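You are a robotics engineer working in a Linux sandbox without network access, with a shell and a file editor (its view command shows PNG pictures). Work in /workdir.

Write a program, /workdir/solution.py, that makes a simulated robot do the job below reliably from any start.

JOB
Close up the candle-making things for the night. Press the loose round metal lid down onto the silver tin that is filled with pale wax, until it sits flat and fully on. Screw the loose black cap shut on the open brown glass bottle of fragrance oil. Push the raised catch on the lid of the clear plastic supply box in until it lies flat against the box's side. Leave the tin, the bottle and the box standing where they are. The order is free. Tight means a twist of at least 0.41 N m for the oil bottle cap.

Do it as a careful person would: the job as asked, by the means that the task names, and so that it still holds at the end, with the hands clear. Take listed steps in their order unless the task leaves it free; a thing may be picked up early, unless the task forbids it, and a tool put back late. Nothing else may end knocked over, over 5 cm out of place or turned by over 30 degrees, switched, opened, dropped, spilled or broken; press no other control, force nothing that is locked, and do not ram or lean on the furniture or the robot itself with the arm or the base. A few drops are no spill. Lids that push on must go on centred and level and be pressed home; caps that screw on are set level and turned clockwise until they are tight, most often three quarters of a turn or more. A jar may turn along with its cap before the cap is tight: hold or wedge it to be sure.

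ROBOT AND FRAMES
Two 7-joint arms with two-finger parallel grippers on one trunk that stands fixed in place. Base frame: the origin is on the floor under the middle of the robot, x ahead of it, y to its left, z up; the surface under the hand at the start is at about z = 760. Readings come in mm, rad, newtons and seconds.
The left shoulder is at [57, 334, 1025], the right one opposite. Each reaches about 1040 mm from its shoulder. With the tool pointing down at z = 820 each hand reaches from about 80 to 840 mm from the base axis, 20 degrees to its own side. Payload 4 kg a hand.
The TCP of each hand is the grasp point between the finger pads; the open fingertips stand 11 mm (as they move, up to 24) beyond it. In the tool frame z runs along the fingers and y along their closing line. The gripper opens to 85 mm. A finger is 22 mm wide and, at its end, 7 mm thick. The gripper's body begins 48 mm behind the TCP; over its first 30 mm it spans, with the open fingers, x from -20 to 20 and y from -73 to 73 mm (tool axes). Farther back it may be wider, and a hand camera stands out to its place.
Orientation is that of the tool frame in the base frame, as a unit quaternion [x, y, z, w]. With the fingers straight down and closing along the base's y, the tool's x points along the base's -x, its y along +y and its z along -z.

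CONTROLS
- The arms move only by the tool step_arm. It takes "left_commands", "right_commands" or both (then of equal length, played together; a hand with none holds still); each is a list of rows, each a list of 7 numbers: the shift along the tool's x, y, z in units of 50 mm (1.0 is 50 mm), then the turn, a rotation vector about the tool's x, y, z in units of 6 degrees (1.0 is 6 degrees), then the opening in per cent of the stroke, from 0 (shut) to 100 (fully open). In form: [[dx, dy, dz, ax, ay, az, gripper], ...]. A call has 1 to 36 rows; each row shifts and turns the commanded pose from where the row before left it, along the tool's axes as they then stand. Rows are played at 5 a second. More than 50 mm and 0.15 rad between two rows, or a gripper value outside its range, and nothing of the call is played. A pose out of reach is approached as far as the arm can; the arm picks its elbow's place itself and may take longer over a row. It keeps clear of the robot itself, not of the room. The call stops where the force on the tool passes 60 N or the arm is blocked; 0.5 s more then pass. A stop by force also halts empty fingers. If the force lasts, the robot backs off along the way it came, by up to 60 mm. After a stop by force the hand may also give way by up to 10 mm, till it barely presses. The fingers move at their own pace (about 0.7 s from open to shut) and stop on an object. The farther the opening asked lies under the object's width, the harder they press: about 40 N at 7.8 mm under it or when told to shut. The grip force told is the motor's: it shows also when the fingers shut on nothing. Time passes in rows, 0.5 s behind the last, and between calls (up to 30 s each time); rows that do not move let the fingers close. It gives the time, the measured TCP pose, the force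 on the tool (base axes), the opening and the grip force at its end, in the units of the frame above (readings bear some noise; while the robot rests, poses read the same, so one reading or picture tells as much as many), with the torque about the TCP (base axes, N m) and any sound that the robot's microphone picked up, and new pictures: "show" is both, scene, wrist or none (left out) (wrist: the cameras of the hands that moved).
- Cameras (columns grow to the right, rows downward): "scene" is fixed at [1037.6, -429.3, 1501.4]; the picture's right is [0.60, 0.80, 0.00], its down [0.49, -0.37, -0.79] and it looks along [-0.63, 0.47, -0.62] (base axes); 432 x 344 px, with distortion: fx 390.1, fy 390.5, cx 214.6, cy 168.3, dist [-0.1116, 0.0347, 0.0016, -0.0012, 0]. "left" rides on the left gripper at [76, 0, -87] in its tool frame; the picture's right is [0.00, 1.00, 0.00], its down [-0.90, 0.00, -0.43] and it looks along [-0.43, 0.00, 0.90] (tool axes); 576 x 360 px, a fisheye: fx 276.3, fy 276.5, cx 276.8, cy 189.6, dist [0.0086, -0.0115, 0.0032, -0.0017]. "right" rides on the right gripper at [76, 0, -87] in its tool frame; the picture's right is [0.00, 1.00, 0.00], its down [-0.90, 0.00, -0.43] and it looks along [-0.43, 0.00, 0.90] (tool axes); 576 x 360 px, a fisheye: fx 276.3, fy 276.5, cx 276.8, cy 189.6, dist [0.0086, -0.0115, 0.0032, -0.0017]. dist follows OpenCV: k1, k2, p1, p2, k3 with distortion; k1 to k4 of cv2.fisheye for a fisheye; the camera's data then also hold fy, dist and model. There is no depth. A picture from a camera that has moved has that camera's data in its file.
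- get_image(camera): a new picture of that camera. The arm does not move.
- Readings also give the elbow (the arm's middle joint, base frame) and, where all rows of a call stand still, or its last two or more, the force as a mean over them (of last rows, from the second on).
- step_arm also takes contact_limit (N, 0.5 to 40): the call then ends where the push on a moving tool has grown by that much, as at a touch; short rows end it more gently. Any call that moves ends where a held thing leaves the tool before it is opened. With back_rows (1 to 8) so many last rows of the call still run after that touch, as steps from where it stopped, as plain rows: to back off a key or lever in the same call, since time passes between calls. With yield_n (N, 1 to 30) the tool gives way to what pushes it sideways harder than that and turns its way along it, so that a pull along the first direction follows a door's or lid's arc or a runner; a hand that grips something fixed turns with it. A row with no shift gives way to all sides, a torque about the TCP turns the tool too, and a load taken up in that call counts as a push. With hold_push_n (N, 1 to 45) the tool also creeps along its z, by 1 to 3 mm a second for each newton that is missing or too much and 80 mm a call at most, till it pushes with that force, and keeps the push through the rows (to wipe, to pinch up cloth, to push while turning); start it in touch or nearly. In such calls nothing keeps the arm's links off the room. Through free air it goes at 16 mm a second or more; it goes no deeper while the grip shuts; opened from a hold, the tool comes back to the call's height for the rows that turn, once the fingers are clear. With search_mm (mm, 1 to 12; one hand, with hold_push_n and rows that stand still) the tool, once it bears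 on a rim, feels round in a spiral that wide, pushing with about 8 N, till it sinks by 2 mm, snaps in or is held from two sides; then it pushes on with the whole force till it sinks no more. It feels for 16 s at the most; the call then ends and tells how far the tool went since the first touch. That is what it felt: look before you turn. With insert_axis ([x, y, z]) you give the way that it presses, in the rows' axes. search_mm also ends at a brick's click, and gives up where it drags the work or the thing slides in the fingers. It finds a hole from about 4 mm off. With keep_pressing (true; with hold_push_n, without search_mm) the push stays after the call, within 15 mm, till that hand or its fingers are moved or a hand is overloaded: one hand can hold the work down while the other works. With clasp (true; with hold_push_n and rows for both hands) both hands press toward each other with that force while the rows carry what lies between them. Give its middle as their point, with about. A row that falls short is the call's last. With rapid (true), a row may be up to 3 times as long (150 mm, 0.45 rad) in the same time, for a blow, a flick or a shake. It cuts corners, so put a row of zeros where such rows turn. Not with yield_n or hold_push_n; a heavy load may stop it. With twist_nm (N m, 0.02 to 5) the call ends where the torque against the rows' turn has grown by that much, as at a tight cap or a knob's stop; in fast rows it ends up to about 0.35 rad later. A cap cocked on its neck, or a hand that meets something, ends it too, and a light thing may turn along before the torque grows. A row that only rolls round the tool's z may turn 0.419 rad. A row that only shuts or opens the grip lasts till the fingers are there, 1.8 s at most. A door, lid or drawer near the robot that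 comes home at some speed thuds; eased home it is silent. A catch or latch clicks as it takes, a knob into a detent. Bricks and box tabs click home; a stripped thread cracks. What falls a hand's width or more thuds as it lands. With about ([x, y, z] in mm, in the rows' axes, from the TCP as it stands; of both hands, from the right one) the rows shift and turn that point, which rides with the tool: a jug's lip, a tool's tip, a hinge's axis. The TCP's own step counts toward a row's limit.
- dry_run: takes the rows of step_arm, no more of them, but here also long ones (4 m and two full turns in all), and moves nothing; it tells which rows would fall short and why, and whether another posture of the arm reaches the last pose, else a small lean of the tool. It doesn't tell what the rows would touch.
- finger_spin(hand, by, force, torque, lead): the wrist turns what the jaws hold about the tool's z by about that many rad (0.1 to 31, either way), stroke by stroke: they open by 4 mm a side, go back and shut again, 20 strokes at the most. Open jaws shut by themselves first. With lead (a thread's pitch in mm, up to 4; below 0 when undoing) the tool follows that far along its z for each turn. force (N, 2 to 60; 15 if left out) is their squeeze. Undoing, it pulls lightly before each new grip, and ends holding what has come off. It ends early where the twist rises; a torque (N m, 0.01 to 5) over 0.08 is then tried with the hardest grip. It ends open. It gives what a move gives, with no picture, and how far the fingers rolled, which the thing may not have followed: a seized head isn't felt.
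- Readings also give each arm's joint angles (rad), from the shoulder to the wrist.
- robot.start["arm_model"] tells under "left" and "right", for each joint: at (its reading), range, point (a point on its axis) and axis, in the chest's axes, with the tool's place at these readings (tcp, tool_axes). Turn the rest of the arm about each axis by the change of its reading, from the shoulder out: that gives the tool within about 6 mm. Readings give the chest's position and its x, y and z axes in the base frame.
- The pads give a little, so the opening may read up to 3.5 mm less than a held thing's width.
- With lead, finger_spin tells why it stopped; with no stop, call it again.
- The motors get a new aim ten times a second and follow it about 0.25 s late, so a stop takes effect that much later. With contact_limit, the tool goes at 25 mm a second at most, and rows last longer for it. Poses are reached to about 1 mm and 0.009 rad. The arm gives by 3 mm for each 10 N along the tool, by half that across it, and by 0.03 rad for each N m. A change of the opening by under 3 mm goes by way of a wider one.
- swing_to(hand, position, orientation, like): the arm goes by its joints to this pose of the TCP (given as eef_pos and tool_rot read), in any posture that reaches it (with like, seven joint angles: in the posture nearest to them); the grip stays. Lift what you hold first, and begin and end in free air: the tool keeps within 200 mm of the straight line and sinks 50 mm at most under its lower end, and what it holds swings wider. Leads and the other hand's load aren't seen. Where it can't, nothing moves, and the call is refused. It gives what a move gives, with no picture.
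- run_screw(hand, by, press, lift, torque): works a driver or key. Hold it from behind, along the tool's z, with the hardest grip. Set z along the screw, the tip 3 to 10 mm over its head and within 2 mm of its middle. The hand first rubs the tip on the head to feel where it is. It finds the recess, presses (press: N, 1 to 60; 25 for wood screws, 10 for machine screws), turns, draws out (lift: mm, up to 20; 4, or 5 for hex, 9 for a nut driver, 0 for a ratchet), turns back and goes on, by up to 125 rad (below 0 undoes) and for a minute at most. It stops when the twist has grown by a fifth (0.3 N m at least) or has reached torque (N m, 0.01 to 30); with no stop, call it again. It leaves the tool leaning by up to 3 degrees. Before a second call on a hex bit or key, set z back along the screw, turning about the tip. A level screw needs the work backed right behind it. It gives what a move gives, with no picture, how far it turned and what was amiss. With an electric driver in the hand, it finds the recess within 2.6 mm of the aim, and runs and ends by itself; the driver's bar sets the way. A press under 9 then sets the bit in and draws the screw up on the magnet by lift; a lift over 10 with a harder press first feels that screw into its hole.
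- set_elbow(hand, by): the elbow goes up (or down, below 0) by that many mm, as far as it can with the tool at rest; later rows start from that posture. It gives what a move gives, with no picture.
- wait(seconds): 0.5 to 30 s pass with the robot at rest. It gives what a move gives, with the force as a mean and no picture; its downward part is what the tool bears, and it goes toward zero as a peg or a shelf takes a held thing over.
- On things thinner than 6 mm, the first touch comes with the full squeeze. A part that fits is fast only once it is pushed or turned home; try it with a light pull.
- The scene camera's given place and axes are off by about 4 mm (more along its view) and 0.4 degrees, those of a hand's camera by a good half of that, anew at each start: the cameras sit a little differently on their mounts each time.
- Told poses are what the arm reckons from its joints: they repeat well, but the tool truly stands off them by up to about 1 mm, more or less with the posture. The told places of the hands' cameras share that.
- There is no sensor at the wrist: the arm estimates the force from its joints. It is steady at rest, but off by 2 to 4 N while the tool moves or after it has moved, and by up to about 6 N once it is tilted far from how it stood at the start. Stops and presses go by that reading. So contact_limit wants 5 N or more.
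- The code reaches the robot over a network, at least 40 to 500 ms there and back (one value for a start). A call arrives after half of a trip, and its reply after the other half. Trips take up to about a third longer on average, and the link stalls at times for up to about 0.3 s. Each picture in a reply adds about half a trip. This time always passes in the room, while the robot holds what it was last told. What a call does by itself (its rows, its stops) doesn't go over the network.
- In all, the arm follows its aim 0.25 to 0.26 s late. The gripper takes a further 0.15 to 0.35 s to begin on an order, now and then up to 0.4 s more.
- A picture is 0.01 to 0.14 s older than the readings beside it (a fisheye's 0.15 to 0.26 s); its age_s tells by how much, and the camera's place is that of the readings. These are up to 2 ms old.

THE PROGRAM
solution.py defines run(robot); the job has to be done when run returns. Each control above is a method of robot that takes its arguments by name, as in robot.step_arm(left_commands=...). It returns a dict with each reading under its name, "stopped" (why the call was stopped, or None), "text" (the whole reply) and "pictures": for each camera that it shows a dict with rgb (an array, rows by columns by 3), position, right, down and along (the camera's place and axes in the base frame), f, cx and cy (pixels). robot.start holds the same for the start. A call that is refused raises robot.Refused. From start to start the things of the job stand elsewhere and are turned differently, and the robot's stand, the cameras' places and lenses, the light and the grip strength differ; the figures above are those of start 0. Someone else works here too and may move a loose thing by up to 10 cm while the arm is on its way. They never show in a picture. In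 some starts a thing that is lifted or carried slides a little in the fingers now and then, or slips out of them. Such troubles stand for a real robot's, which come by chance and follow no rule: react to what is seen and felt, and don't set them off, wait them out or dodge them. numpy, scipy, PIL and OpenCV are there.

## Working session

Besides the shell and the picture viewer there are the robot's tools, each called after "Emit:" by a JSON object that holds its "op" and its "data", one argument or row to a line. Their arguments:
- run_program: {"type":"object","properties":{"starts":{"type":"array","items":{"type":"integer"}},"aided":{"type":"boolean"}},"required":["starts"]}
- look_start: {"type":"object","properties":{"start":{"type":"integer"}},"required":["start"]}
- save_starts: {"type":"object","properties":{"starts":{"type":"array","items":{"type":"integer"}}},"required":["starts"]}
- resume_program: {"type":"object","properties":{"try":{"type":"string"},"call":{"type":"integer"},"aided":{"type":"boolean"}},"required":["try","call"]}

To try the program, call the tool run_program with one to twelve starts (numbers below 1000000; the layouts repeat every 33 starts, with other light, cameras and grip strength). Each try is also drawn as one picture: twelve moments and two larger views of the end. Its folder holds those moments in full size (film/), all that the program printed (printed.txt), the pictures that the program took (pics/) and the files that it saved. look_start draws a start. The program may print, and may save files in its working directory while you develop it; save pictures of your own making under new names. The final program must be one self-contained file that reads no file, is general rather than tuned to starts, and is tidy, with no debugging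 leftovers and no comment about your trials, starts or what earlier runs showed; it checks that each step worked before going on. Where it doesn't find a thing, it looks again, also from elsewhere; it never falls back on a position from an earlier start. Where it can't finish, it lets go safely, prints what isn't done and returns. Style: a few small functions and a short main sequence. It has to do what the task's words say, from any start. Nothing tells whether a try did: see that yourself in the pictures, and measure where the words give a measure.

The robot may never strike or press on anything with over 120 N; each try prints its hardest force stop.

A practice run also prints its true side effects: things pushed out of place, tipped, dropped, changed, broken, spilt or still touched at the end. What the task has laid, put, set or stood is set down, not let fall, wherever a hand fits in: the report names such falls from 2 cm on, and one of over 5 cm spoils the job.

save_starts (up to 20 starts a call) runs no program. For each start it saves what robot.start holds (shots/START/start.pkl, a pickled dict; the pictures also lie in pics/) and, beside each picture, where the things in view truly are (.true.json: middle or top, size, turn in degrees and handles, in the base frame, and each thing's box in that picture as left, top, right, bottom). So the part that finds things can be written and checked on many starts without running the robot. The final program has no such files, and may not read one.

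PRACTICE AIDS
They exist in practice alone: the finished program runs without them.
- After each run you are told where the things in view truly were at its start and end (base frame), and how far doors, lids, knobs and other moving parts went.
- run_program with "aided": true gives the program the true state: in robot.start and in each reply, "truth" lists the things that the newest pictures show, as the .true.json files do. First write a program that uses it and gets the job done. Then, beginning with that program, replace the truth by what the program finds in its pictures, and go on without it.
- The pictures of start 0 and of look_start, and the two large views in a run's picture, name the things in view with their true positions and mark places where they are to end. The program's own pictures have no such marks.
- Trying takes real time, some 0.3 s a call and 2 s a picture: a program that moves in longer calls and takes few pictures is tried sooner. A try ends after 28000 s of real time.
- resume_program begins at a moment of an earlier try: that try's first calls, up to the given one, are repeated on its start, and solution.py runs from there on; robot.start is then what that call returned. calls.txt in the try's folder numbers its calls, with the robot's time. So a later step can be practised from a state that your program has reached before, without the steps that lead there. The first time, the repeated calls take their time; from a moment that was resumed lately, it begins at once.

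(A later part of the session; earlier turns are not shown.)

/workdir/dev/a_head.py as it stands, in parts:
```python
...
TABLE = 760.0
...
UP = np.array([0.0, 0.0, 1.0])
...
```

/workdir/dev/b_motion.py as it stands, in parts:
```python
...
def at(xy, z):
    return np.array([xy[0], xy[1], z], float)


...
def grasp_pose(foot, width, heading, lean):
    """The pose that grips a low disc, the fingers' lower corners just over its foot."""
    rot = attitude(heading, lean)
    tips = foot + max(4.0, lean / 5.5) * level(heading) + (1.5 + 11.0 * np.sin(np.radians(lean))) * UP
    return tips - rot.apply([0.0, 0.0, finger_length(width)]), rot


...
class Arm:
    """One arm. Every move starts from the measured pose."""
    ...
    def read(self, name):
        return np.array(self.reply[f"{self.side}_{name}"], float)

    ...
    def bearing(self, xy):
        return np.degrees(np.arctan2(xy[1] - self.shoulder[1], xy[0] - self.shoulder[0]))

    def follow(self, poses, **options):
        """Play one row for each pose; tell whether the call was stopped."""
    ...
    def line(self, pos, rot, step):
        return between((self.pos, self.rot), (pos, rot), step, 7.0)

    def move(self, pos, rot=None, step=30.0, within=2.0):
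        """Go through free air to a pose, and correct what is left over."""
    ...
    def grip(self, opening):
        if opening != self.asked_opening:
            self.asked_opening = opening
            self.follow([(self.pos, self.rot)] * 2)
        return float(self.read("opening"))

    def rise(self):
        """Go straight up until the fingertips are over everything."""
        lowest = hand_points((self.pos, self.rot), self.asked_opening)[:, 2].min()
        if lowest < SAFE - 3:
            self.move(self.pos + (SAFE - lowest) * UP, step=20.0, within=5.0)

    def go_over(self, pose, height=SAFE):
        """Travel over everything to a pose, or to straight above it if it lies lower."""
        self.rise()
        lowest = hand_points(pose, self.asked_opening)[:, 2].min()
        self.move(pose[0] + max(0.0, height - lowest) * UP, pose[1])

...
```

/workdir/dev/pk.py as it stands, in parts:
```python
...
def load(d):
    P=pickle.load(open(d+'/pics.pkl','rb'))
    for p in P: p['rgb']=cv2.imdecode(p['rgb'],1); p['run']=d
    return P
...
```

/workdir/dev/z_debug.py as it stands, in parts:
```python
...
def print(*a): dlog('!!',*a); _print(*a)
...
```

```bash
cd /workdir && sed -E 's/lid \[[^;]*; //; s/candle \[[^;]*; //; s/; catch.*//' runs/039_start126/log.txt | cut -c1-170; python3 - <<'E'
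import pickle,numpy as np
C=pickle.load(open('/workdir/runs/039_start126/calls.pkl','rb'))
for n,k,kw,r in C[42:85]:
    if k!='get_image':
        s='left' if 'left_commands' in kw else 'right'
        print(n,s[0],len(kw.get(s+'_commands',[])),np.round(r.get(s+'_eef_pos',[0]),0),r.get(s+'_opening'),np.round(r.get(s+'_joint angles'),1),bool(r.get('stopped')),round(r.get('time',0),1))
E
```

```text
survey | tin 0.88/0.27 e2 | box 0.83/0.45 e1 | bottle 0.82/0.26 e3 | lid 0.23/0.23 e234 | cap 0.99/0.39 e2
bottle cap by left 20
   [16] fit bottle cap 360 0.89 moved [-0.2  1.4  0. ] err [ 0.8 -0.1  0. ]
[23] gripped 29.7  
   [26] fit oil bottle 360 0.98 moved [4.2 0.5 0. ] err [ 1.2 -0.   0. ]
   [26] fit bottle cap 282 0.98 moved [-0.6  0.9  2.4] err [ 0.5  0.5 -0.1]
   [29] fit oil bottle 151 0.99 moved [-0.8  0.2  0. ] err [0.5 0.2 0. ]
[32] sunk -0.6 True  cap [745, 55, 846] y-60 t180; bottle [745, 56, 800] y-15 t0
   [35] fit oil bottle 360 0.98 moved [-0.9 -0.4  0. ] err [ 0.4 -0.4  0. ]
   [35] fit bottle cap 282 0.97 moved [-1.   0.3  4. ] err [ 0.2 -0.2  1.7]
   [38] fit oil bottle 151 0.99 moved [ 0.2 -0.1  0. ] err [ 0.6 -0.5  0. ]
[41] sunk -0.6 True  cap [746, 55, 846] y-60 t180; bottle [745, 56, 800] y-15 t0
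turn over bottle cap right 33.34854428486541
   [51] fit bottle cap 360 0.85 moved [0.5 0.6 0. ] err [ 0.2 -0.6  0. ]
[57] gripped 29.1  
[58] taken [ 1.016  1.021  0.639  2.058  0.363 -0.841 -0.721]  cap [601, 24, 766] y-46 t180; bottle [745, 56, 800] y-15 t0
[63] given [ 0.426  0.826 -0.22   1.873 -0.578 -0.229 -2.475] [-1.39743357 -0.79900823  1.6080198 ]  cap [598, 22, 778] y117 t60; bottle [745, 56, 800] y-15 t0
[68] released  cap [626, 37, 766] y110 t180; bottle [745, 56, 800] y-15 t0
survey | tin 0.88/0.28 e3 | box 0.80/0.46 e2 | bottle 0.83/0.27 e3 | lid 0.24/0.23 e103 | cap 0.99/0.41 e1
   >> [87] right hand out of reach, approached as far as the arm can: row 1 (row 1: the arm would meet the other arm; short by 5.0 mm and 0.052 rad)
   >> [88] right hand out of reach, approached as far as the arm can: row 1 (row 1: the arm would meet the other arm; short by 5.0 mm and 0.052 rad)
!! Trouble with screwing the cap on the bottle: the right hand fell 5 mm short
   >> [89] left hand out of reach, approached as far as the arm can: row 1 (row 1: the arm would meet the other arm; short by 25.0 mm and 0.0 rad)
   >> [90] left hand out of reach, approached as far as the arm can: row 1 (row 1: the arm would meet the other arm; short by 28.0 mm and 0.035 rad)
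   >> [91] left hand out of reach, approached as far as the arm can: row 1 (row 1: the arm would meet the other arm; short by 28.0 mm and 0.035 rad)
   >> [92] left hand out of reach, approached as far as the arm can: row 1 (row 1: the arm would meet the other arm; short by 28.0 mm and 0.035 rad)
!! Trouble with clearing the left hand: the left hand fell 83 mm short
   >> [94] left hand out of reach, approached as far as the arm can: row 1 (row 1: the arm would meet the other arm; short by 25.0 mm and 0.0 rad)
   >> [95] left hand out of reach, approached as far as the arm can: row 1 (row 1: the arm would meet the other arm; short by 25.0 mm and 0.0 rad)
   >> [96] left hand out of reach, approached as far as the arm can: row 1 (row 1: the arm would meet the other arm; short by 25.0 mm and 0.0 rad)
   >> [97] left hand out of reach, approached as far as the arm can: row 1 (row 1: the arm would meet the other arm; short by 25.0 mm and 0.0 rad)
!! Trouble with clearing the left hand: the left hand fell 75 mm short
   >> [99] stopped in row 4 (right hand): the arm was blocked (hand on the other arm); the commanded pose is now the measured one
!! Trouble with clearing the right hand: the right hand was stopped: stopped in row 4 (right hand): the arm was blocked (hand on the other arm); the commanded pose is now
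   >> [101] stopped in row 2 (right hand): the arm was blocked (hand on the other arm); the commanded pose is now the measured one
!! Trouble with clearing the right hand: the right hand was stopped: stopped in row 2 (right hand): the arm was blocked (hand on the other arm); the commanded pose is now
survey | tin 0.88/0.28 e2 | box 0.83/0.44 e2 | bottle 0.83/0.27 e2 | lid 0.25/0.23 e91 | cap 0.99/0.42 e1
bottle cap by left 20
   [120] fit bottle cap 360 0.88 moved [2.2 0.9 0. ] err [ 1.2 -0.1  0. ]
[126] gripped 29.7  
   [129] fit oil bottle 360 0.98 moved [ 2.1 -0.6  0. ] err [0.6 0.4 0. ]
   [129] fit bottle cap 282 0.98 moved [-1.2  0.8  2.5] err [ 0.2  0.5 -0.2]
   [132] fit oil bottle 151 0.99 moved [-0.1 -0.1  0. ] err [0.5 0.2 0. ]
[135] sunk -0.9 True  cap [746, 56, 846] y115 t179; bottle [745, 56, 800] y-15 t0
   [138] fit oil bottle 360 0.98 moved [-0.5 -0.5  0. ] err [ 0.1 -0.1  0. ]
   [138] fit bottle cap 282 0.97 moved [-0.6  0.3  3.6] err [ 0.2 -0.1  0.8]
   [141] fit oil bottle 151 0.99 moved [ 0.1 -0.1  0. ] err [ 0.3 -0.2  0. ]
[144] sunk -0.6 True  cap [744, 56, 846] y97 t179; bottle [745, 56, 800] y-15 t0
turn over bottle cap left -27.521897943706545
   [152] fit bottle cap 360 0.87 moved [-0.1  0.5  0. ] err [0.1 0.4 0. ]
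[158] gripped 29.7  
[159] taken [ 0.888  1.     0.588  2.087  0.318 -0.843 -0.649]  cap [627, 38, 766] y91 t180; bottle [745, 56, 800] y-15 t0
   >> [162] heard: thud, thud
   >> [162] stopped in row 15 (left hand): the held thing left the tool; the commanded pose is now the measured one
!! Trouble with screwing the cap on the bottle: the left hand was stopped: stopped in row 15 (left hand): the held thing left the tool; the commanded pose is now the meas
survey | tin 0.89/0.27 e4 | box 0.81/0.46 e2 | bottle 0.82/0.26 e2 | lid 0.24/0.22 e104 | cap 0.43/0.32 e298
survey | tin 0.89/0.25 e3 | box 0.79/0.44 e3 | bottle 0.80/0.49 e4 | lid 0.23/0.22 e104 | cap 0.38/0.32 e299
holder cost 27.1
hold by right 45 -45 32 45
   [196] fit oil bottle 360 0.97 moved [1.6 3.5 0. ] err [ 0.1 -0.   0. ]
END cap [636, 43, 870] y24 t111; bottle [745, 56, 800] y-15 t0
43 l 6 [598.  27. 886.] 29.7 [ 0.2  0.7 -0.6  1.5  0.6  0.7 -0.5] False 241.2
44 l 25 [598.  26. 788.] 29.7 [ 0.3  0.9 -0.4  1.6  0.7  0.5 -0.6] False 246.8
45 l 2 [599.  26. 788.] 49.5 [ 0.3  0.9 -0.4  1.6  0.7  0.5 -0.6] False 248.4
46 l 6 [599.  26. 883.] 49.5 [ 0.2  0.7 -0.6  1.5  0.6  0.7 -0.5] False 250.1
47 l 2 [599.  26. 883.] 85.2 [ 0.2  0.7 -0.6  1.5  0.6  0.7 -0.5] False 251.7
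48 l 4 [598.  26. 950.] 85.2 [ 0.2  0.7 -0.6  1.4  0.5  0.8 -0.4] False 253.1
49 l 9 [ 481.  319. 1030.] 85.2 [-0.5 -0.  -0.6  2.1 -0.   0.5  0. ] False 255.5
50 r 14 [566.   2. 873.] 85.2 [ 0.2  0.7 -0.6  1.6  0.7  0.7 -0.5] False 258.9
52 r 2 [566.   1. 873.] 50.4 [ 0.2  0.7 -0.6  1.6  0.7  0.7 -0.5] False 260.7
53 r 2 [566.   1. 884.] 50.4 [ 0.2  0.7 -0.6  1.6  0.7  0.7 -0.5] False 261.7
54 r 6 [594.  20. 881.] 50.4 [ 1.   0.8  0.7  2.1  0.5 -0.6 -0.8] False 264.2
55 r 19 [594.  20. 787.] 50.4 [ 1.   1.   0.6  2.1  0.4 -0.8 -0.7] False 268.5
56 r 2 [594.  19. 784.] 50.4 [ 1.   1.   0.6  2.1  0.4 -0.8 -0.7] False 269.5
57 r 2 [594.  19. 784.] 29.1 [ 1.   1.   0.6  2.1  0.4 -0.8 -0.7] False 271.1
59 r 6 [594.  19. 883.] 28.8 [ 1.   0.7  0.7  2.1  0.6 -0.6 -0.8] False 272.9
60 r 14 [594.  20. 881.] 28.8 [ 0.7  0.7  0.1  2.1  0.1 -0.5 -1.7] False 276.3
61 r 15 [586.  15. 886.] 28.8 [ 0.6  0.6  0.1  1.8 -0.7  0.1 -2.5] False 279.9
62 r 36 [585.  14. 786.] 28.8 [ 0.4  0.8 -0.2  1.9 -0.6 -0.2 -2.5] True 287.9
64 r 2 [584.  14. 785.] 48.9 [ 0.4  0.8 -0.2  1.9 -0.6 -0.2 -2.5] False 289.3
65 r 6 [584.  14. 884.] 48.9 [ 0.6  0.6  0.1  1.8 -0.7  0.1 -2.5] False 291.1
66 r 2 [584.  14. 884.] 84.9 [ 0.6  0.6  0.1  1.8 -0.7  0.1 -2.5] False 292.7
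67 r 15 [594.  20. 906.] 84.9 [ 0.7  0.6  0.1  2.   0.1 -0.4 -1.7] False 296.2
69 l 7 [ 510.   60. 1030.] 85.2 [ 0.3  0.3 -0.6  1.7  0.8  0.9 -1.3] False 298.8
71 l 5 [ 640.  141. 1030.] 85.2 [ 0.1  0.5 -0.5  1.5  0.7  0.8 -0.9] False 300.6
73 l 7 [ 480.  318. 1031.] 85.2 [-0.6 -0.  -0.6  2.1 -0.   0.5  0. ] False 302.9
75 r 12 [ 511.  -61. 1030.] 84.9 [ 0.7  0.3 -0.   1.8  0.6  0.8 -1.1] False 306.2
77 r 5 [ 640. -140. 1029.] 84.9 [ 0.4  0.4 -0.   1.5  0.4  0.7 -0.7] False 308.0
79 r 7 [ 480. -320. 1032.] 84.9 [ 0.1 -0.   0.   2.1  0.1  0.5 -0.1] False 310.2
81 l 12 [586.  52. 872.] 85.2 [ 0.2  0.7 -0.5  1.6  0.7  0.6 -0.7] False 316.5
84 r 2 [ 480. -320. 1032.] 0.0 [ 0.1 -0.   0.   2.1  0.1  0.5 -0.1] False 318.8
85 r 15 [633.  26. 888.] 0.0 [ 0.4  0.9 -0.3  1.1  0.2  1.  -0. ] False 322.4
```

View /workdir/runs/039_start126/film.png

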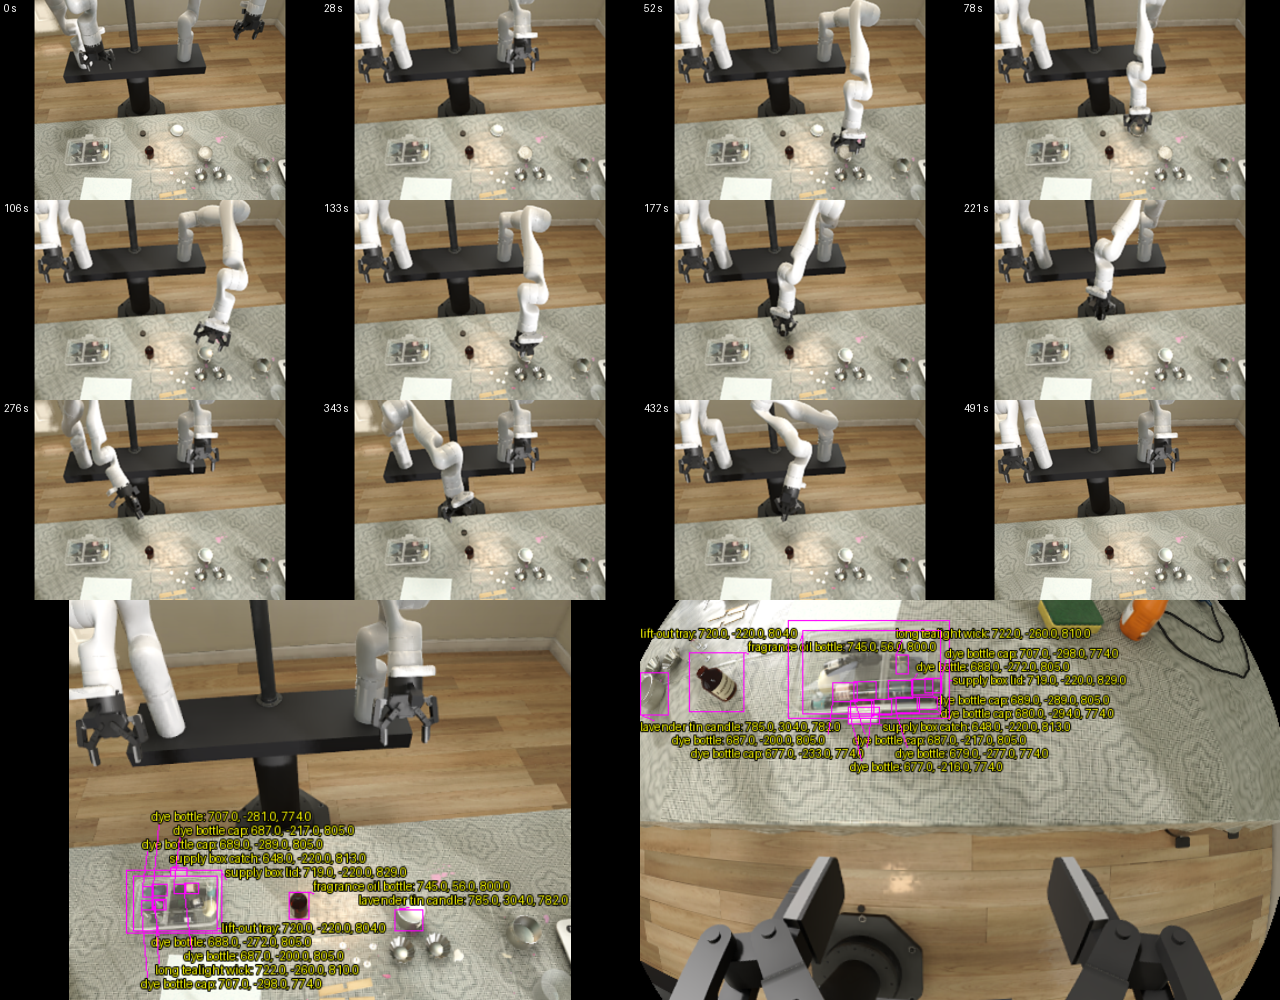

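```bash
cd /workdir && cat > dev/x11.py <<'E'

def T(robot, name='oil bottle cap'):
    for cam in ('left','scene'):
        for t in robot.get_image(camera=cam)['truth']:
            if t['name']==name: return np.array(t['centre']), t['tilt']
    return None, None
def run(robot):
    arm=Arm(robot,'left'); arm.asked_opening=float(arm.read('opening'))
    for k in range(N):
        c,t=T(robot)
        if c is None or 20<t<160: print('lost',c,t); return
        pose=grasp_pose(at(c,TABLE),30,arm.bearing(c),20)
        arm.grip(50.0); arm.go_over(pose); arm.move(*pose,within=1.0)
        w=arm.grip(GRIP); f=arm.read('grasp_force'); out=[]
        c0,t0=T(robot); g0=c0-arm.pos
        for v in (50*UP,50*UP,np.array([0,60,0]),np.array([0,-60,0]),-50*UP,-44*UP):
            arm.follow(arm.line(arm.pos+v,arm.rot,20.0))
            c1,t1=T(robot)
            d=None if c1 is None else (c1-arm.pos-g0).round().astype(int).tolist()
            out.append(f"{d}t{t1}" if d is None or max(map(abs,d))>1 or abs(t1-t0)>2 else '.')
            if d is None or c1[2]<768: out.append(f"OUT {None if d is None else (c1-c0).round()} {arm.reply.get('heard')}"); break
        print(k,w,f,t0,' '.join(out))
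        arm.grip(50.0); arm.rise()
E
(cat dev/a_head.py dev/b_motion.py dev/x11.py; echo "N=8; GRIP=0.0") > solution.py
```

```text
(no output)
```

Emit:
{"op": "resume_program", "data": {
  "try": "038_start126",
  "call": 101,
  "aided": true
}}

```text
start 126: the program ran to its end; ended at 269 s after 119 calls; force stops 0; side effects: none; picture: runs/040_start126/film.png
truly, at the start (base frame, mm): lavender tin candle middle [774.0, 306.0, 782.0], turned 167.0 degrees; fragrance oil bottle middle [745.0, 56.0, 800.0], turned -15.0 degrees; supply box catch middle [648.0, -220.0, 813.0], turned to 80.0 degrees (shut 0.0, open 80.0); long tealight wick middle [688.0, -148.0, 810.0], turned -90.0 degrees; dye bottle middle [687.0, -200.0, 805.0], turned -178.0 degrees; dye bottle cap middle [687.0, -217.0, 805.0], turned -178.0 degrees; supply box lid middle [719.0, -220.0, 829.0], turned to -0.0 degrees (shut 0.0, open 115.0); dye bottle cap middle [684.0, -172.0, 774.0], turned 172.0 degrees; dye bottle middle [677.0, -216.0, 774.0], turned -178.0 degrees; dye bottle middle [688.0, -272.0, 805.0], turned -176.0 degrees; dye bottle middle [687.0, -155.0, 774.0], turned 172.0 degrees; oil bottle cap middle [630.0, 30.0, 766.0], turned -90.0 degrees; dye bottle middle [729.0, -181.0, 805.0], turned 12.0 degrees; dye bottle cap middle [689.0, -289.0, 805.0], turned -176.0 degrees; dye bottle cap middle [732.0, -198.0, 805.0], turned 12.0 degrees; dye bottle middle [679.0, -277.0, 774.0], turned 3.0 degrees
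truly, at the end (base frame, mm): lavender tin candle middle [785.0, 304.0, 782.0], turned 166.0 degrees; fragrance oil bottle middle [745.0, 56.0, 800.0], turned -15.0 degrees; supply box catch middle [648.0, -220.0, 813.0], turned to 80.0 degrees (shut 0.0, open 80.0); oil bottle cap middle [544.0, 131.0, 766.0], turned 144.0 degrees; dye bottle cap middle [689.0, -289.0, 805.0], turned -176.0 degrees; dye bottle middle [688.0, -272.0, 805.0], turned -176.0 degrees; tin lid middle [785.0, 304.0, 800.0], turned -104.0 degrees; tabbed wick middle [836.0, 146.0, 790.0], turned -90.0 degrees; dye bottle cap middle [687.0, -217.0, 805.0], turned -178.0 degrees; dye bottle cap middle [680.0, -294.0, 774.0], turned 3.0 degrees; dye bottle middle [679.0, -277.0, 774.0], turned 3.0 degrees; supply box lid middle [719.0, -220.0, 829.0], turned to -0.0 degrees (shut 0.0, open 115.0); long tealight wick middle [688.0, -148.0, 810.0], turned -90.0 degrees; dye bottle middle [687.0, -200.0, 805.0], turned -178.0 degrees; tabbed wick middle [845.0, 212.0, 790.0], turned -90.0 degrees; dye bottle cap middle [677.0, -233.0, 774.0], turned -178.0 degrees
truly, parts that move: supply box catch turns from 0 (shut) to 80 (open) degrees: 80 at the start, 80 to 80 on the way, 80 at the end; supply box lid turns from 0 (shut) to 115 (open) degrees: -0 at the start, -0 to -0 on the way, -0 at the end
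0 29.7 38.8 0 . [-11, 13, -100]t180 OUT [-11.  14.   0.] None
1 29.7 38.8 180 . . . . . .
2 29.7 38.7 180 . . . . . .
3 29.7 38.4 180 [-2, 0, -50]t180 OUT [-2.  0.  0.] None
4 29.7 38.5 180 . . . [4, 8, -96]t166 [3, 6, -98]t180 OUT [4. 7. 0.] None
5 29.7 38.9 180 . [-10, -3, -101]t180 OUT [-10.  -3.   0.] None
6 29.1 39.3 179 . . . [-68, 81, -100]t180 OUT [-68.  81.   0.] thud
7 29.7 38.7 180 . . . . . .
```

```bash
cd /workdir && (cat dev/a_head.py dev/b_motion.py dev/x11.py; echo "N=12; GRIP=27.5") > solution.py
```

```text
(no output)
```

Emit:
{"op": "resume_program", "data": {
  "try": "038_start126",
  "call": 101,
  "aided": true
}}

```text
start 126: the program ran to its end; ended at 362 s after 231 calls; force stops 0; side effects: none; picture: runs/041_start126/film.png
truly, at the start (base frame, mm): lavender tin candle middle [774.0, 306.0, 782.0], turned 167.0 degrees; fragrance oil bottle middle [745.0, 56.0, 800.0], turned -15.0 degrees; supply box catch middle [648.0, -220.0, 813.0], turned to 80.0 degrees (shut 0.0, open 80.0); long tealight wick middle [688.0, -148.0, 810.0], turned -90.0 degrees; dye bottle middle [687.0, -200.0, 805.0], turned -178.0 degrees; dye bottle cap middle [687.0, -217.0, 805.0], turned -178.0 degrees; supply box lid middle [719.0, -220.0, 829.0], turned to -0.0 degrees (shut 0.0, open 115.0); dye bottle cap middle [684.0, -172.0, 774.0], turned 172.0 degrees; dye bottle middle [677.0, -216.0, 774.0], turned -178.0 degrees; dye bottle middle [688.0, -272.0, 805.0], turned -176.0 degrees; dye bottle middle [687.0, -155.0, 774.0], turned 172.0 degrees; oil bottle cap middle [630.0, 30.0, 766.0], turned -90.0 degrees; dye bottle middle [729.0, -181.0, 805.0], turned 12.0 degrees; dye bottle cap middle [689.0, -289.0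, 805.0], turned -176.0 degrees; dye bottle cap middle [732.0, -198.0, 805.0], turned 12.0 degrees; dye bottle middle [679.0, -277.0, 774.0], turned 3.0 degrees
truly, at the end (base frame, mm): lavender tin candle middle [785.0, 304.0, 782.0], turned 166.0 degrees; fragrance oil bottle middle [745.0, 56.0, 800.0], turned -15.0 degrees; supply box catch middle [648.0, -220.0, 813.0], turned to 80.0 degrees (shut 0.0, open 80.0); oil bottle cap middle [619.0, 28.0, 766.0], turned -79.0 degrees; long tealight wick middle [688.0, -148.0, 810.0], turned -90.0 degrees; dye bottle middle [687.0, -155.0, 774.0], turned 172.0 degrees; dye bottle cap middle [684.0, -172.0, 774.0], turned 172.0 degrees; beeswax lump middle [725.0, -151.0, 774.0], turned -90.0 degrees; dye bottle middle [729.0, -181.0, 805.0], turned 12.0 degrees; dye bottle middle [687.0, -200.0, 805.0], turned -178.0 degrees; dye bottle cap middle [732.0, -198.0, 805.0], turned 12.0 degrees; dye bottle cap middle [687.0, -217.0, 805.0], turned -178.0 degrees; dye bottle middle [677.0, -216.0, 774.0], turned -178.0 degrees; tabbed wick middle [836.0, 146.0, 790.0], turned -90.0 degrees; dye bottle middle [759.0, -199.0, 805.0], turned 0.0 degrees; supply box lid middle [719.0, -220.0, 829.0], turned to -0.0 degrees (shut 0.0, open 115.0)
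truly, parts that move: supply box catch turns from 0 (shut) to 80 (open) degrees: 80 at the start, 80 to 80 on the way, 80 at the end; supply box lid turns from 0 (shut) to 115 (open) degrees: -0 at the start, -0 to -0 on the way, -0 at the end
0 29.7 10.8 0 . . . . . .
1 29.1 8.5 0 . . . . . .
2 29.1 7.5 0 . . . . . .
3 29.1 7.6 0 . . . . . .
4 29.1 7.9 0 . . . . . .
5 29.1 7.6 0 . . . . . .
6 29.1 8.0 0 . . . . . [-6, 3, -6]t0 OUT [-6.  2.  0.] None
7 29.7 10.9 0 . . . . . .
8 29.7 11.0 0 . . . . . .
9 29.7 10.7 0 . . . . . .
10 29.1 7.8 0 . . . . . .
11 29.1 7.9 0 . . . . . .
```

```bash
cd /workdir && sed -i 's/w=arm.grip(GRIP)/w=arm.grip(GRIP[k%len(GRIP)])/' dev/x11.py && (cat dev/a_head.py dev/b_motion.py dev/x11.py; echo "N=24; GRIP=[27.5,25.0,0.0]") > solution.py
```

```text
(no output)
```

Emit:
{"op": "resume_program", "data": {
  "try": "038_start126",
  "call": 101,
  "aided": true
}}

```text
start 126: the program ran to its end; ended at 539 s after 442 calls; force stops 0; side effects: none; picture: runs/042_start126/film.png
truly, at the start (base frame, mm): lavender tin candle middle [774.0, 306.0, 782.0], turned 167.0 degrees; fragrance oil bottle middle [745.0, 56.0, 800.0], turned -15.0 degrees; supply box catch middle [648.0, -220.0, 813.0], turned to 80.0 degrees (shut 0.0, open 80.0); long tealight wick middle [688.0, -148.0, 810.0], turned -90.0 degrees; dye bottle middle [687.0, -200.0, 805.0], turned -178.0 degrees; dye bottle cap middle [687.0, -217.0, 805.0], turned -178.0 degrees; supply box lid middle [719.0, -220.0, 829.0], turned to -0.0 degrees (shut 0.0, open 115.0); dye bottle cap middle [684.0, -172.0, 774.0], turned 172.0 degrees; dye bottle middle [677.0, -216.0, 774.0], turned -178.0 degrees; dye bottle middle [688.0, -272.0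, 805.0], turned -176.0 degrees; dye bottle middle [687.0, -155.0, 774.0], turned 172.0 degrees; oil bottle cap middle [630.0, 30.0, 766.0], turned -90.0 degrees; dye bottle middle [729.0, -181.0, 805.0], turned 12.0 degrees; dye bottle cap middle [689.0, -289.0, 805.0], turned -176.0 degrees; dye bottle cap middle [732.0, -198.0, 805.0], turned 12.0 degrees; dye bottle middle [679.0, -277.0, 774.0], turned 3.0 degrees
truly, at the end (base frame, mm): lavender tin candle middle [785.0, 304.0, 782.0], turned 166.0 degrees; fragrance oil bottle middle [745.0, 56.0, 800.0], turned -15.0 degrees; supply box catch middle [648.0, -220.0, 813.0], turned to 80.0 degrees (shut 0.0, open 80.0); oil bottle cap middle [565.0, 76.0, 766.0], turned 25.0 degrees; long tealight wick middle [688.0, -148.0, 810.0], turned -90.0 degrees; dye bottle middle [687.0, -155.0, 774.0], turned 172.0 degrees; dye bottle cap middle [684.0, -172.0, 774.0], turned 172.0 degrees; tabbed wick middle [836.0, 146.0, 790.0], turned -90.0 degrees; beeswax lump middle [725.0, -151.0, 774.0], turned -90.0 degrees; dye bottle cap middle [689.0, -289.0, 805.0], turned -176.0 degrees; dye bottle middle [687.0, -200.0, 805.0], turned -178.0 degrees; dye bottle middle [688.0, -272.0, 805.0], turned -176.0 degrees; dye bottle middle [729.0, -181.0, 805.0], turned 12.0 degrees; dye bottle cap middle [687.0, -217.0, 805.0], turned -178.0 degrees; dye bottle cap middle [680.0, -294.0, 774.0], turned 3.0 degrees; dye bottle middle [679.0, -277.0, 774.0], turned 3.0 degrees
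truly, parts that move: supply box catch turns from 0 (shut) to 80 (open) degrees: 80 at the start, 80 to 80 on the way, 80 at the end; supply box lid turns from 0 (shut) to 115 (open) degrees: -0 at the start, -0 to -0 on the way, -0 at the end
0 29.7 10.8 0 . . . . . .
1 29.7 22.6 0 . . . . . .
2 29.7 39.2 0 . . . . . .
3 29.7 6.8 0 . . [-29, -83, -101]t180 OUT [-30. -24.   0.] thud
4 29.7 22.8 179 . . . . . .
5 29.7 38.8 180 . . . . . .
6 29.7 6.8 179 . . . . . .
7 29.7 21.9 180 . [-4, -2, -91]t90 [-3, -62, -92]t90 [-3, -2, -91]t90 [-4, -2, -41]t90 [-4, 4, 4]t112
8 29.7 39.0 180 . . . . . .
9 29.1 6.1 180 . . . . . .
10 29.1 19.3 180 . [-17, 4, -99]t180 OUT [-18.   3.   0.] None
11 29.1 38.9 180 . . . . . .
12 29.1 6.6 180 . . . . . .
13 29.1 19.4 180 . . . . . .
14 29.1 38.6 180 . . [-9, 3, -100]t180 OUT [-9. 62.  0.] thud
15 29.7 11.4 179 . [-1, -1, -99]t180 OUT [-2. -1.  0.] thud
16 29.7 22.2 180 . . . . . .
17 29.7 38.6 180 . . . . . .
18 30.0 6.3 180 . . . . . .
19 29.7 22.0 180 . . . . . .
20 29.1 38.7 180 . . . . . .
21 29.1 6.6 180 [0, 0, -4]t177 [0, 0, -4]t177 [0, 0, -4]t177 [-1, 0, -4]t177 [-1, 0, -4]t177 [-1, 0, -6]t180 OUT [-1.  0.  0.] None
22 29.1 18.8 180 . . . . [-1, 0, 2]t179 [-1, 0, 2]t178
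23 29.1 38.1 179 . . . . . .
```

```bash
cd /workdir; ls; ls dev; wc -l dev/*.py; cat dev/a_head.py; cat dev/b_motion.py
```

```text
__pycache__
dev
dev_bak1
dev_bak2
dev_bak3
dev_bak4
pics
runs
shots
solution.py
start0
a_head.py
b_motion.py
build.sh
c_truth.py
c_vision.py
cal.pkl
d_tasks.py
data.py
e1.py
e10.py
e2.py
e3.py
e4.py
e5.py
e6.py
e7.py
e8.py
e9.py
geo.py
h1.py
k1.py
lib.py
ll.sh
mont.py
mont2.py
p2.py
p3.py
pk.py
plan_test.py
scene0.png
scene1.png
scene2.png
sets.py
show.py
sm.sh
t.py
t2.py
t3.py
tw.py
v.png
v1.py
v2.png
v2.py
v3.py
vt.py
wr.png
x1.py
x10.py
x11.py
x2.py
x3.py
x4.py
x5.py
x6.py
x7.py
x8.py
x9.py
x_common.py
z_debug.py
    56 dev/a_head.py
   252 dev/b_motion.py
    30 dev/c_truth.py
   234 dev/c_vision.py
   531 dev/d_tasks.py
    18 dev/data.py
    21 dev/e1.py
     9 dev/e10.py
    33 dev/e2.py
    28 dev/e3.py
    29 dev/e4.py
    21 dev/e5.py
    17 dev/e6.py
    15 dev/e7.py
    29 dev/e8.py
    14 dev/e9.py
     6 dev/geo.py
    25 dev/h1.py
     9 dev/k1.py
    76 dev/lib.py
    22 dev/mont.py
    10 dev/mont2.py
    16 dev/p2.py
    14 dev/p3.py
    21 dev/pk.py
    23 dev/plan_test.py
     9 dev/sets.py
    15 dev/show.py
     6 dev/t.py
    15 dev/t2.py
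    25 dev/t3.py
    17 dev/tw.py
    33 dev/v1.py
    44 dev/v2.py
    35 dev/v3.py
     4 dev/vt.py
     8 dev/x1.py
    14 dev/x10.py
    23 dev/x11.py
    24 dev/x2.py
    14 dev/x3.py
    17 dev/x4.py
    17 dev/x5.py
    26 dev/x6.py
    19 dev/x7.py
    15 dev/x8.py
    14 dev/x9.py
     9 dev/x_common.py
    60 dev/z_debug.py
  2022 total
"""Close up the candle-making things: lid on the tin, cap on the bottle, catch in."""
from collections import namedtuple
from functools import lru_cache
from itertools import product

import cv2
import numpy as np
from scipy import ndimage, signal, spatial
from scipy.spatial.transform import Rotation

# Lengths are in mm, angles in degrees, forces in N and twists in N m.
# A thing's place is (x, y, heading); that of the box is at the hinge of its catch.
# Rings are the (radius, height) of the circles that can form a round thing's outline.
Round = namedtuple("Round", "name radius height rings")
LID = Round("tin lid", 35.5, 12.0, ((34.0, 1.0), (33.5, 9.0)))
TIN = Round("tin", 32.0, 44.0, ((32.0, 1.0), (32.0, 44.0)))
CAP = Round("bottle cap", 15.0, 12.0, ((14.5, 0.5), (14.3, 11.5)))
BOTTLE = Round("oil bottle", 20.0, 80.0, ((19.6, 1.0), (19.6, 52.0), (12.0, 80.0)))
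BOX = namedtuple("Box", "name length depth height")("supply box", 200.0, 130.0, 75.0)
HINGE_HEIGHT = 52.0

# Edges as (start, end, normal toward the paler side), mirrored in y. Those of the box are
# measured from the hinge, x into the box; those of the open fingers' pads in the tool frame.
BOX_EDGES = [((-3, 20, 0), (-3, 34, 0), (1, 0, 0)), ((-2, 35, 0), (1, 35, 0), (0, -1, 0)),
             ((1.5, 38, 0), (1.5, 80, 0), (1, 0, 0)), ((5, 0, 0), (5, 80, 0), (-1, 0, 0)),
             ((-16, 18.5, 0), (-5, 18.5, 0), (0, -1, 0)), ((-17.5, 0, 0), (-17.5, 17, 0), (1, 0, 0))]
PAD_EDGES = [((-10.4, 42.5, -24), (-10.4, 42.5, 7), (-1, 0, 0)),
             ((11.6, 42.5, -24), (11.6, 42.5, 7), (1, 0, 0)),
             ((-7, 42.5, 10.5), (8, 42.5, 10.5), (0, 0, 1.5)),
             ((11.6, 43.5, -27), (11.6, 49.5, -27), (0, 0, 1))]

CELL = 1.5                   # of the map on which things are looked for
MAP = np.moveaxis(np.mgrid[430:1000:CELL, -480:560:CELL, 0:1][..., 0], 0, -1)
BOX_HEADINGS = np.arange(-40.0, 41.0, 5.0)
LEAST_EVIDENCE = {TIN: 0.4, BOX: 0.35, BOTTLE: 0.5, LID: 0.45, CAP: 0.66}
LEAST_FIT = {TIN: 0.36, BOX: 0.6, BOTTLE: 0.55, LID: 0.38, CAP: 0.55}

TABLE = 760.0
SAFE = TABLE + 100.0         # fingertips and what they carry travel at this height
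UP = np.array([0.0, 0.0, 1.0])
OPEN = 85.0
MOST_SLIDE = 7.0             # a cover that has slid farther down in the fingers is gripped anew
FLIP = {LID: 112, CAP: 90}   # how far the hand tips a cover that is to be turned over
CAMERA = np.array([76.0, 0.0, -87.0])    # this and the next two are in the tool frame
WRIST = np.array([0.0, 0.0, -309.5])
HAND_BLOCKS = [np.s_[-57:-36:10, -18:19:9, -114:-77:9], np.s_[37:98:10, -18:19:9, -110:-77:8],
               np.s_[37:77:13, -46:47:11.5, -158:-135:11]]
PARKED = (480.0, 320.0)
LOOKOUTS = [[(510.0, 60.0), (640.0, 140.0), PARKED],
            [(430.0, 140.0), (590.0, 30.0), (620.0, 320.0), PARKED]]
UPRIGHT_POSTURE = [0.1, 0.6, -0.4, 1.3, 0.4, 0.8, -0.4]
LEVEL_POSTURE = [0.0, 1.2, -0.5, 1.8, 0.3, -1.2, 0.3]


class Trouble(Exception):
    """A step did not work out; it may be tried again."""
# ---------------------------------------------------------------- geometry

def level(heading):
    angle = np.radians(heading)
    return np.stack([np.cos(angle), np.sin(angle), 0.0 * angle], axis=-1)


def at(xy, z):
    return np.array([xy[0], xy[1], z], float)


def attitude(heading, lean):
    """Fingers down but leaning toward the heading, closing level, the camera on top."""
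    return Rotation.from_euler("ZYX", [heading, -lean, 180.0], degrees=True)


def between(start, end, step, angle):
    """Poses from one to another, at most a step and an angle apart."""
    shift, turn = end[0] - start[0], (start[1].inv() * end[1]).as_rotvec(degrees=True)
    count = 1 + int(max(np.linalg.norm(shift) / step, np.linalg.norm(turn) / angle))
    return [(start[0] + part * shift, start[1] * Rotation.from_rotvec(part * turn, degrees=True))
            for part in np.arange(1, count + 1) / count]


def finger_length(opening):
    """How far the fingertips stand beyond the TCP."""
    return np.interp(opening, [0, 30, 50, 70, 85], [23.5, 23.2, 20.8, 16.0, 10.5])


def tip_pose(point, rot, corner):
    """The pose that puts the front (+1) or lower (-1) corner of the shut fingers on a point."""
    return point - rot.apply([11.0 * corner, 0.0, finger_length(0)]), rot


def grasp_pose(foot, width, heading, lean):
    """The pose that grips a low disc, the fingers' lower corners just over its foot."""
    rot = attitude(heading, lean)
    tips = foot + max(4.0, lean / 5.5) * level(heading) + (1.5 + 11.0 * np.sin(np.radians(lean))) * UP
    return tips - rot.apply([0.0, 0.0, finger_length(width)]), rot


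@lru_cache(None)
def hand_shape(opening):
    """Points on the outside of the fingers, the hand, its cameras and the wrist."""
    tip, half, knuckles = finger_length(opening), opening / 2, 63.0 + 0.12 * opening
    z, half_x, half_y = np.transpose([
        (-350, 45, 45), (-145, 38, 38), (-98, 38, 42), (-78, 22, knuckles), (-48, 20, knuckles),
        (tip - 40, 14, min(73, half + 33)), (tip - 12, 11, half + 8), (tip, 11, half + 7)])
    ring = level(np.arange(0.0, 360.0, 10.0))
    ring = np.sign(ring) * np.abs(ring) ** 0.6
    sections = [ring * [np.interp(height, z, half_x), np.interp(height, z, half_y), 0] + height * UP
                for height in np.arange(tip, -350, -8)]
    return np.vstack(sections + [np.mgrid[block].reshape(3, -1).T for block in HAND_BLOCKS])


def hand_points(pose, opening):
    return pose[0] + pose[1].apply(hand_shape(opening))


def solid_points(thing, place):
    """Points that fill a thing that stands on the table."""
    if thing == BOX:
        deep, wide, z = np.mgrid[-18:BOX.depth:8, -BOX.length / 2:BOX.length / 2 + 1:8,
                                 BOX.height:0:-8].reshape(3, -1, 1)
        keep = ((deep >= -4) | (np.abs(wide) < 22))[:, 0]
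        points = deep * level(place[2]) + wide * level(place[2] + 90) + z * UP
        return at(place, TABLE) + points[keep]
    r = thing.radius + 3.0
    points = np.mgrid[-r:r:5, -r:r:5, thing.height + 5:0:-8].reshape(3, -1).T
    return at(place, TABLE) + points[np.hypot(*points.T[:2]) <= r]


def obstacles(places, but=(), also=()):
    clouds = [solid_points(thing, place) for thing, place in places.items() if thing not in but]
    return spatial.cKDTree(np.vstack([np.zeros((1, 3)), *clouds, *also]))


def crowding(pose, opening, around):
    """0 for a hand that is well clear of what is around it, and without bound where it touches."""
    gap = around.query(hand_points(pose, opening), distance_upper_bound=30)[0].min()
    return max(0, 22 - gap) ** 2 / 10 if gap > 4 else np.inf


def pose_cost(arm, pose, opening, around):
    """Small for a pose well within reach, clear of things and facing away from the shoulder."""
    pos, rot = pose
    reach = np.linalg.norm(pos + rot.apply(WRIST) - arm.shoulder)
    if not 330 < reach < 712:
        return np.inf
    askew = rot.apply([0, 1, 0]) @ level(arm.bearing(pos))
    return crowding(pose, opening, around) + max(0, reach - 670) / 10 + 4 * askew ** 2


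def best_heading(arm, xy, poses_for, opening, around):
    """The cost and the heading at which the arm takes the poses most easily."""
    costs = [(max(pose_cost(arm, pose, opening, around) for pose in poses_for(heading)), heading)
             for heading in arm.bearing(xy) + np.arange(-80, 81, 8)]
    return min(costs)


def cheapest(options, thing):
    """Of the tuples (cost, ...), what follows the lowest cost."""
    cost, *choice = min(options, key=lambda option: option[0])
    if cost == np.inf:
        raise Trouble(f"no clear way to reach the {thing.name}")
    return choice


# ---------------------------------------------------------------- arms

class Arm:
    """One arm. Every move starts from the measured pose."""

    def __init__(self, robot, side):
        self.robot, self.side, self.reply = robot, side, robot.start
        self.outward = 1 if side == "left" else -1
        self.shoulder = np.array([57.0, 334.0 * self.outward, 1025.0])
        self.asked_opening = OPEN
        self.lies_level = False
        self.taken_from = None      # the pose at which it picked up what it carries
        self.camera_errors = []
        self.partner = None

    def read(self, name):
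        return np.array(self.reply[f"{self.side}_{name}"], float)

    @property
    def pos(self):
        return self.read("eef_pos")

    @property
    def rot(self):
        return Rotation.from_quat(self.read("tool_rot"))

    def bearing(self, xy):
        return np.degrees(np.arctan2(xy[1] - self.shoulder[1], xy[0] - self.shoulder[0]))

    def follow(self, poses, **options):
        """Play one row for each pose; tell whether the call was stopped."""
        rows, pos, rot = [], self.pos, self.rot
        for next_pos, next_rot in poses:
            shift = rot.inv().apply(next_pos - pos) / 50
            turn = (rot.inv() * next_rot).as_rotvec(degrees=True) / 6
            rows.append([*shift.tolist(), *turn.tolist(), 100 * self.asked_opening / OPEN])
            pos, rot = next_pos, next_rot
        for first in range(0, len(rows), 36):
            commands = {f"{self.side}_commands": rows[first:first + 36]}
            self.reply = self.robot.step_arm(**commands, **options)
            if self.reply["stopped"]:
                return True
        return False

    def line(self, pos, rot, step):
        return between((self.pos, self.rot), (pos, rot), step, 7.0)

    def move(self, pos, rot=None, step=30.0, within=2.0):
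        """Go through free air to a pose, and correct what is left over."""
        rot = self.rot if rot is None else rot
        for _ in range(4):
            poses = self.line(pos, rot, step)
            if self.follow(poses + poses[-1:]):
                raise Trouble(f"the {self.side} hand was stopped: {self.reply['stopped']}")
            miss = np.linalg.norm(self.pos - pos)
            askew = np.degrees((self.rot.inv() * rot).magnitude())
            if miss < within and askew < 1:
                return
        if miss > 3 or askew > 2:
            raise Trouble(f"the {self.side} hand fell {miss:.0f} mm short")

    def shift(self, vector, step=10.0):
        """Shift the commanded pose; against something, the arm's give turns this into a push."""
        self.follow(self.line(self.pos + vector, self.rot, step))

    def feel(self, vector, force=6.0, step=4.0):
        """Shift until the push has grown by the force; tell whether it did."""
        return self.follow(self.line(self.pos + vector, self.rot, step), contact_limit=force)

    def glide(self, poses, force):
        """Pass slowly through the poses, unless the push grows by the force."""
        legs = zip([(self.pos, self.rot), *poses], poses)
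        path = [pose for start, end in legs for pose in between(start, end, 2.0, 2.0)]
        self.follow(path + path[-1:], contact_limit=force)

    def grip(self, opening):
        if opening != self.asked_opening:
            self.asked_opening = opening
            self.follow([(self.pos, self.rot)] * 2)
        return float(self.read("opening"))

    def rise(self):
        """Go straight up until the fingertips are over everything."""
        lowest = hand_points((self.pos, self.rot), self.asked_opening)[:, 2].min()
        if lowest < SAFE - 3:
            self.move(self.pos + (SAFE - lowest) * UP, step=20.0, within=5.0)

    def go_over(self, pose, height=SAFE):
        """Travel over everything to a pose, or to straight above it if it lies lower."""
        self.rise()
        lowest = hand_points(pose, self.asked_opening)[:, 2].min()
        self.move(pose[0] + max(0.0, height - lowest) * UP, pose[1])

    def swing(self, pose, posture):
        self.reply = self.robot.swing_to(hand=self.side, position=pose[0].tolist(),
                                         orientation=pose[1].as_quat().tolist(), like=posture)
        self.lies_level = posture is LEVEL_POSTURE

    def lookout(self, x, y):
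        return np.array([x, y * self.outward, 1030.0]), attitude(0, 32)

    def let_go(self):
        """Open the fingers a little, draw clear and open them fully."""
        if self.read("opening") > 10:
            self.grip(min(OPEN, max(self.asked_opening, self.read("opening") + 20)))
        self.taken_from = None
        if self.lies_level:
            self.move(self.pos - self.rot.apply([0, 0, 40.0]), step=10.0, within=5.0)
        self.rise()
        self.grip(OPEN)

    def lay_down(self):
        """Put what is carried back where it was picked up."""
        if self.taken_from and self.read("opening") > 20:
            self.go_over(self.taken_from)
            self.feel(self.taken_from[0] - self.pos, 6.0)
            self.let_go()

    def park(self):
        """Let go and draw back high up to the arm's own side."""
        pose = self.lookout(*PARKED)
        if np.linalg.norm(self.pos - pose[0]) < 6 and self.asked_opening == OPEN:
            return
        self.let_go()
        if self.lies_level:
            self.move(at(self.pos, 1000.0), within=5.0)
            self.swing(pose, UPRIGHT_POSTURE)
        else:
            self.move(at(self.pos, max(self.pos[2], 950.0)), within=5.0)
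            self.move(*pose, step=45.0, within=5.0)

    def look(self):
        """A picture from the hand, with the camera's place put right by the sight of the fingers."""
        picture = dict(self.robot.get_image(camera=self.side)["pictures"][self.side])
        if self.asked_opening == OPEN:
            self.camera_errors.append(camera_error(picture, self.pos, self.rot))
        error = self.rot.apply(np.median(self.camera_errors, axis=0))
        return {**picture, "position": picture["position"] + error}

    def look_down(self, place, heading, lean, short=0.0):
        """A picture from travelling height, straight above a place or so far short of it."""
        rot = attitude(heading, lean)
        self.go_over((at(place, TABLE) - short * level(heading) - rot.apply(CAMERA), rot))
        return self.look()
```

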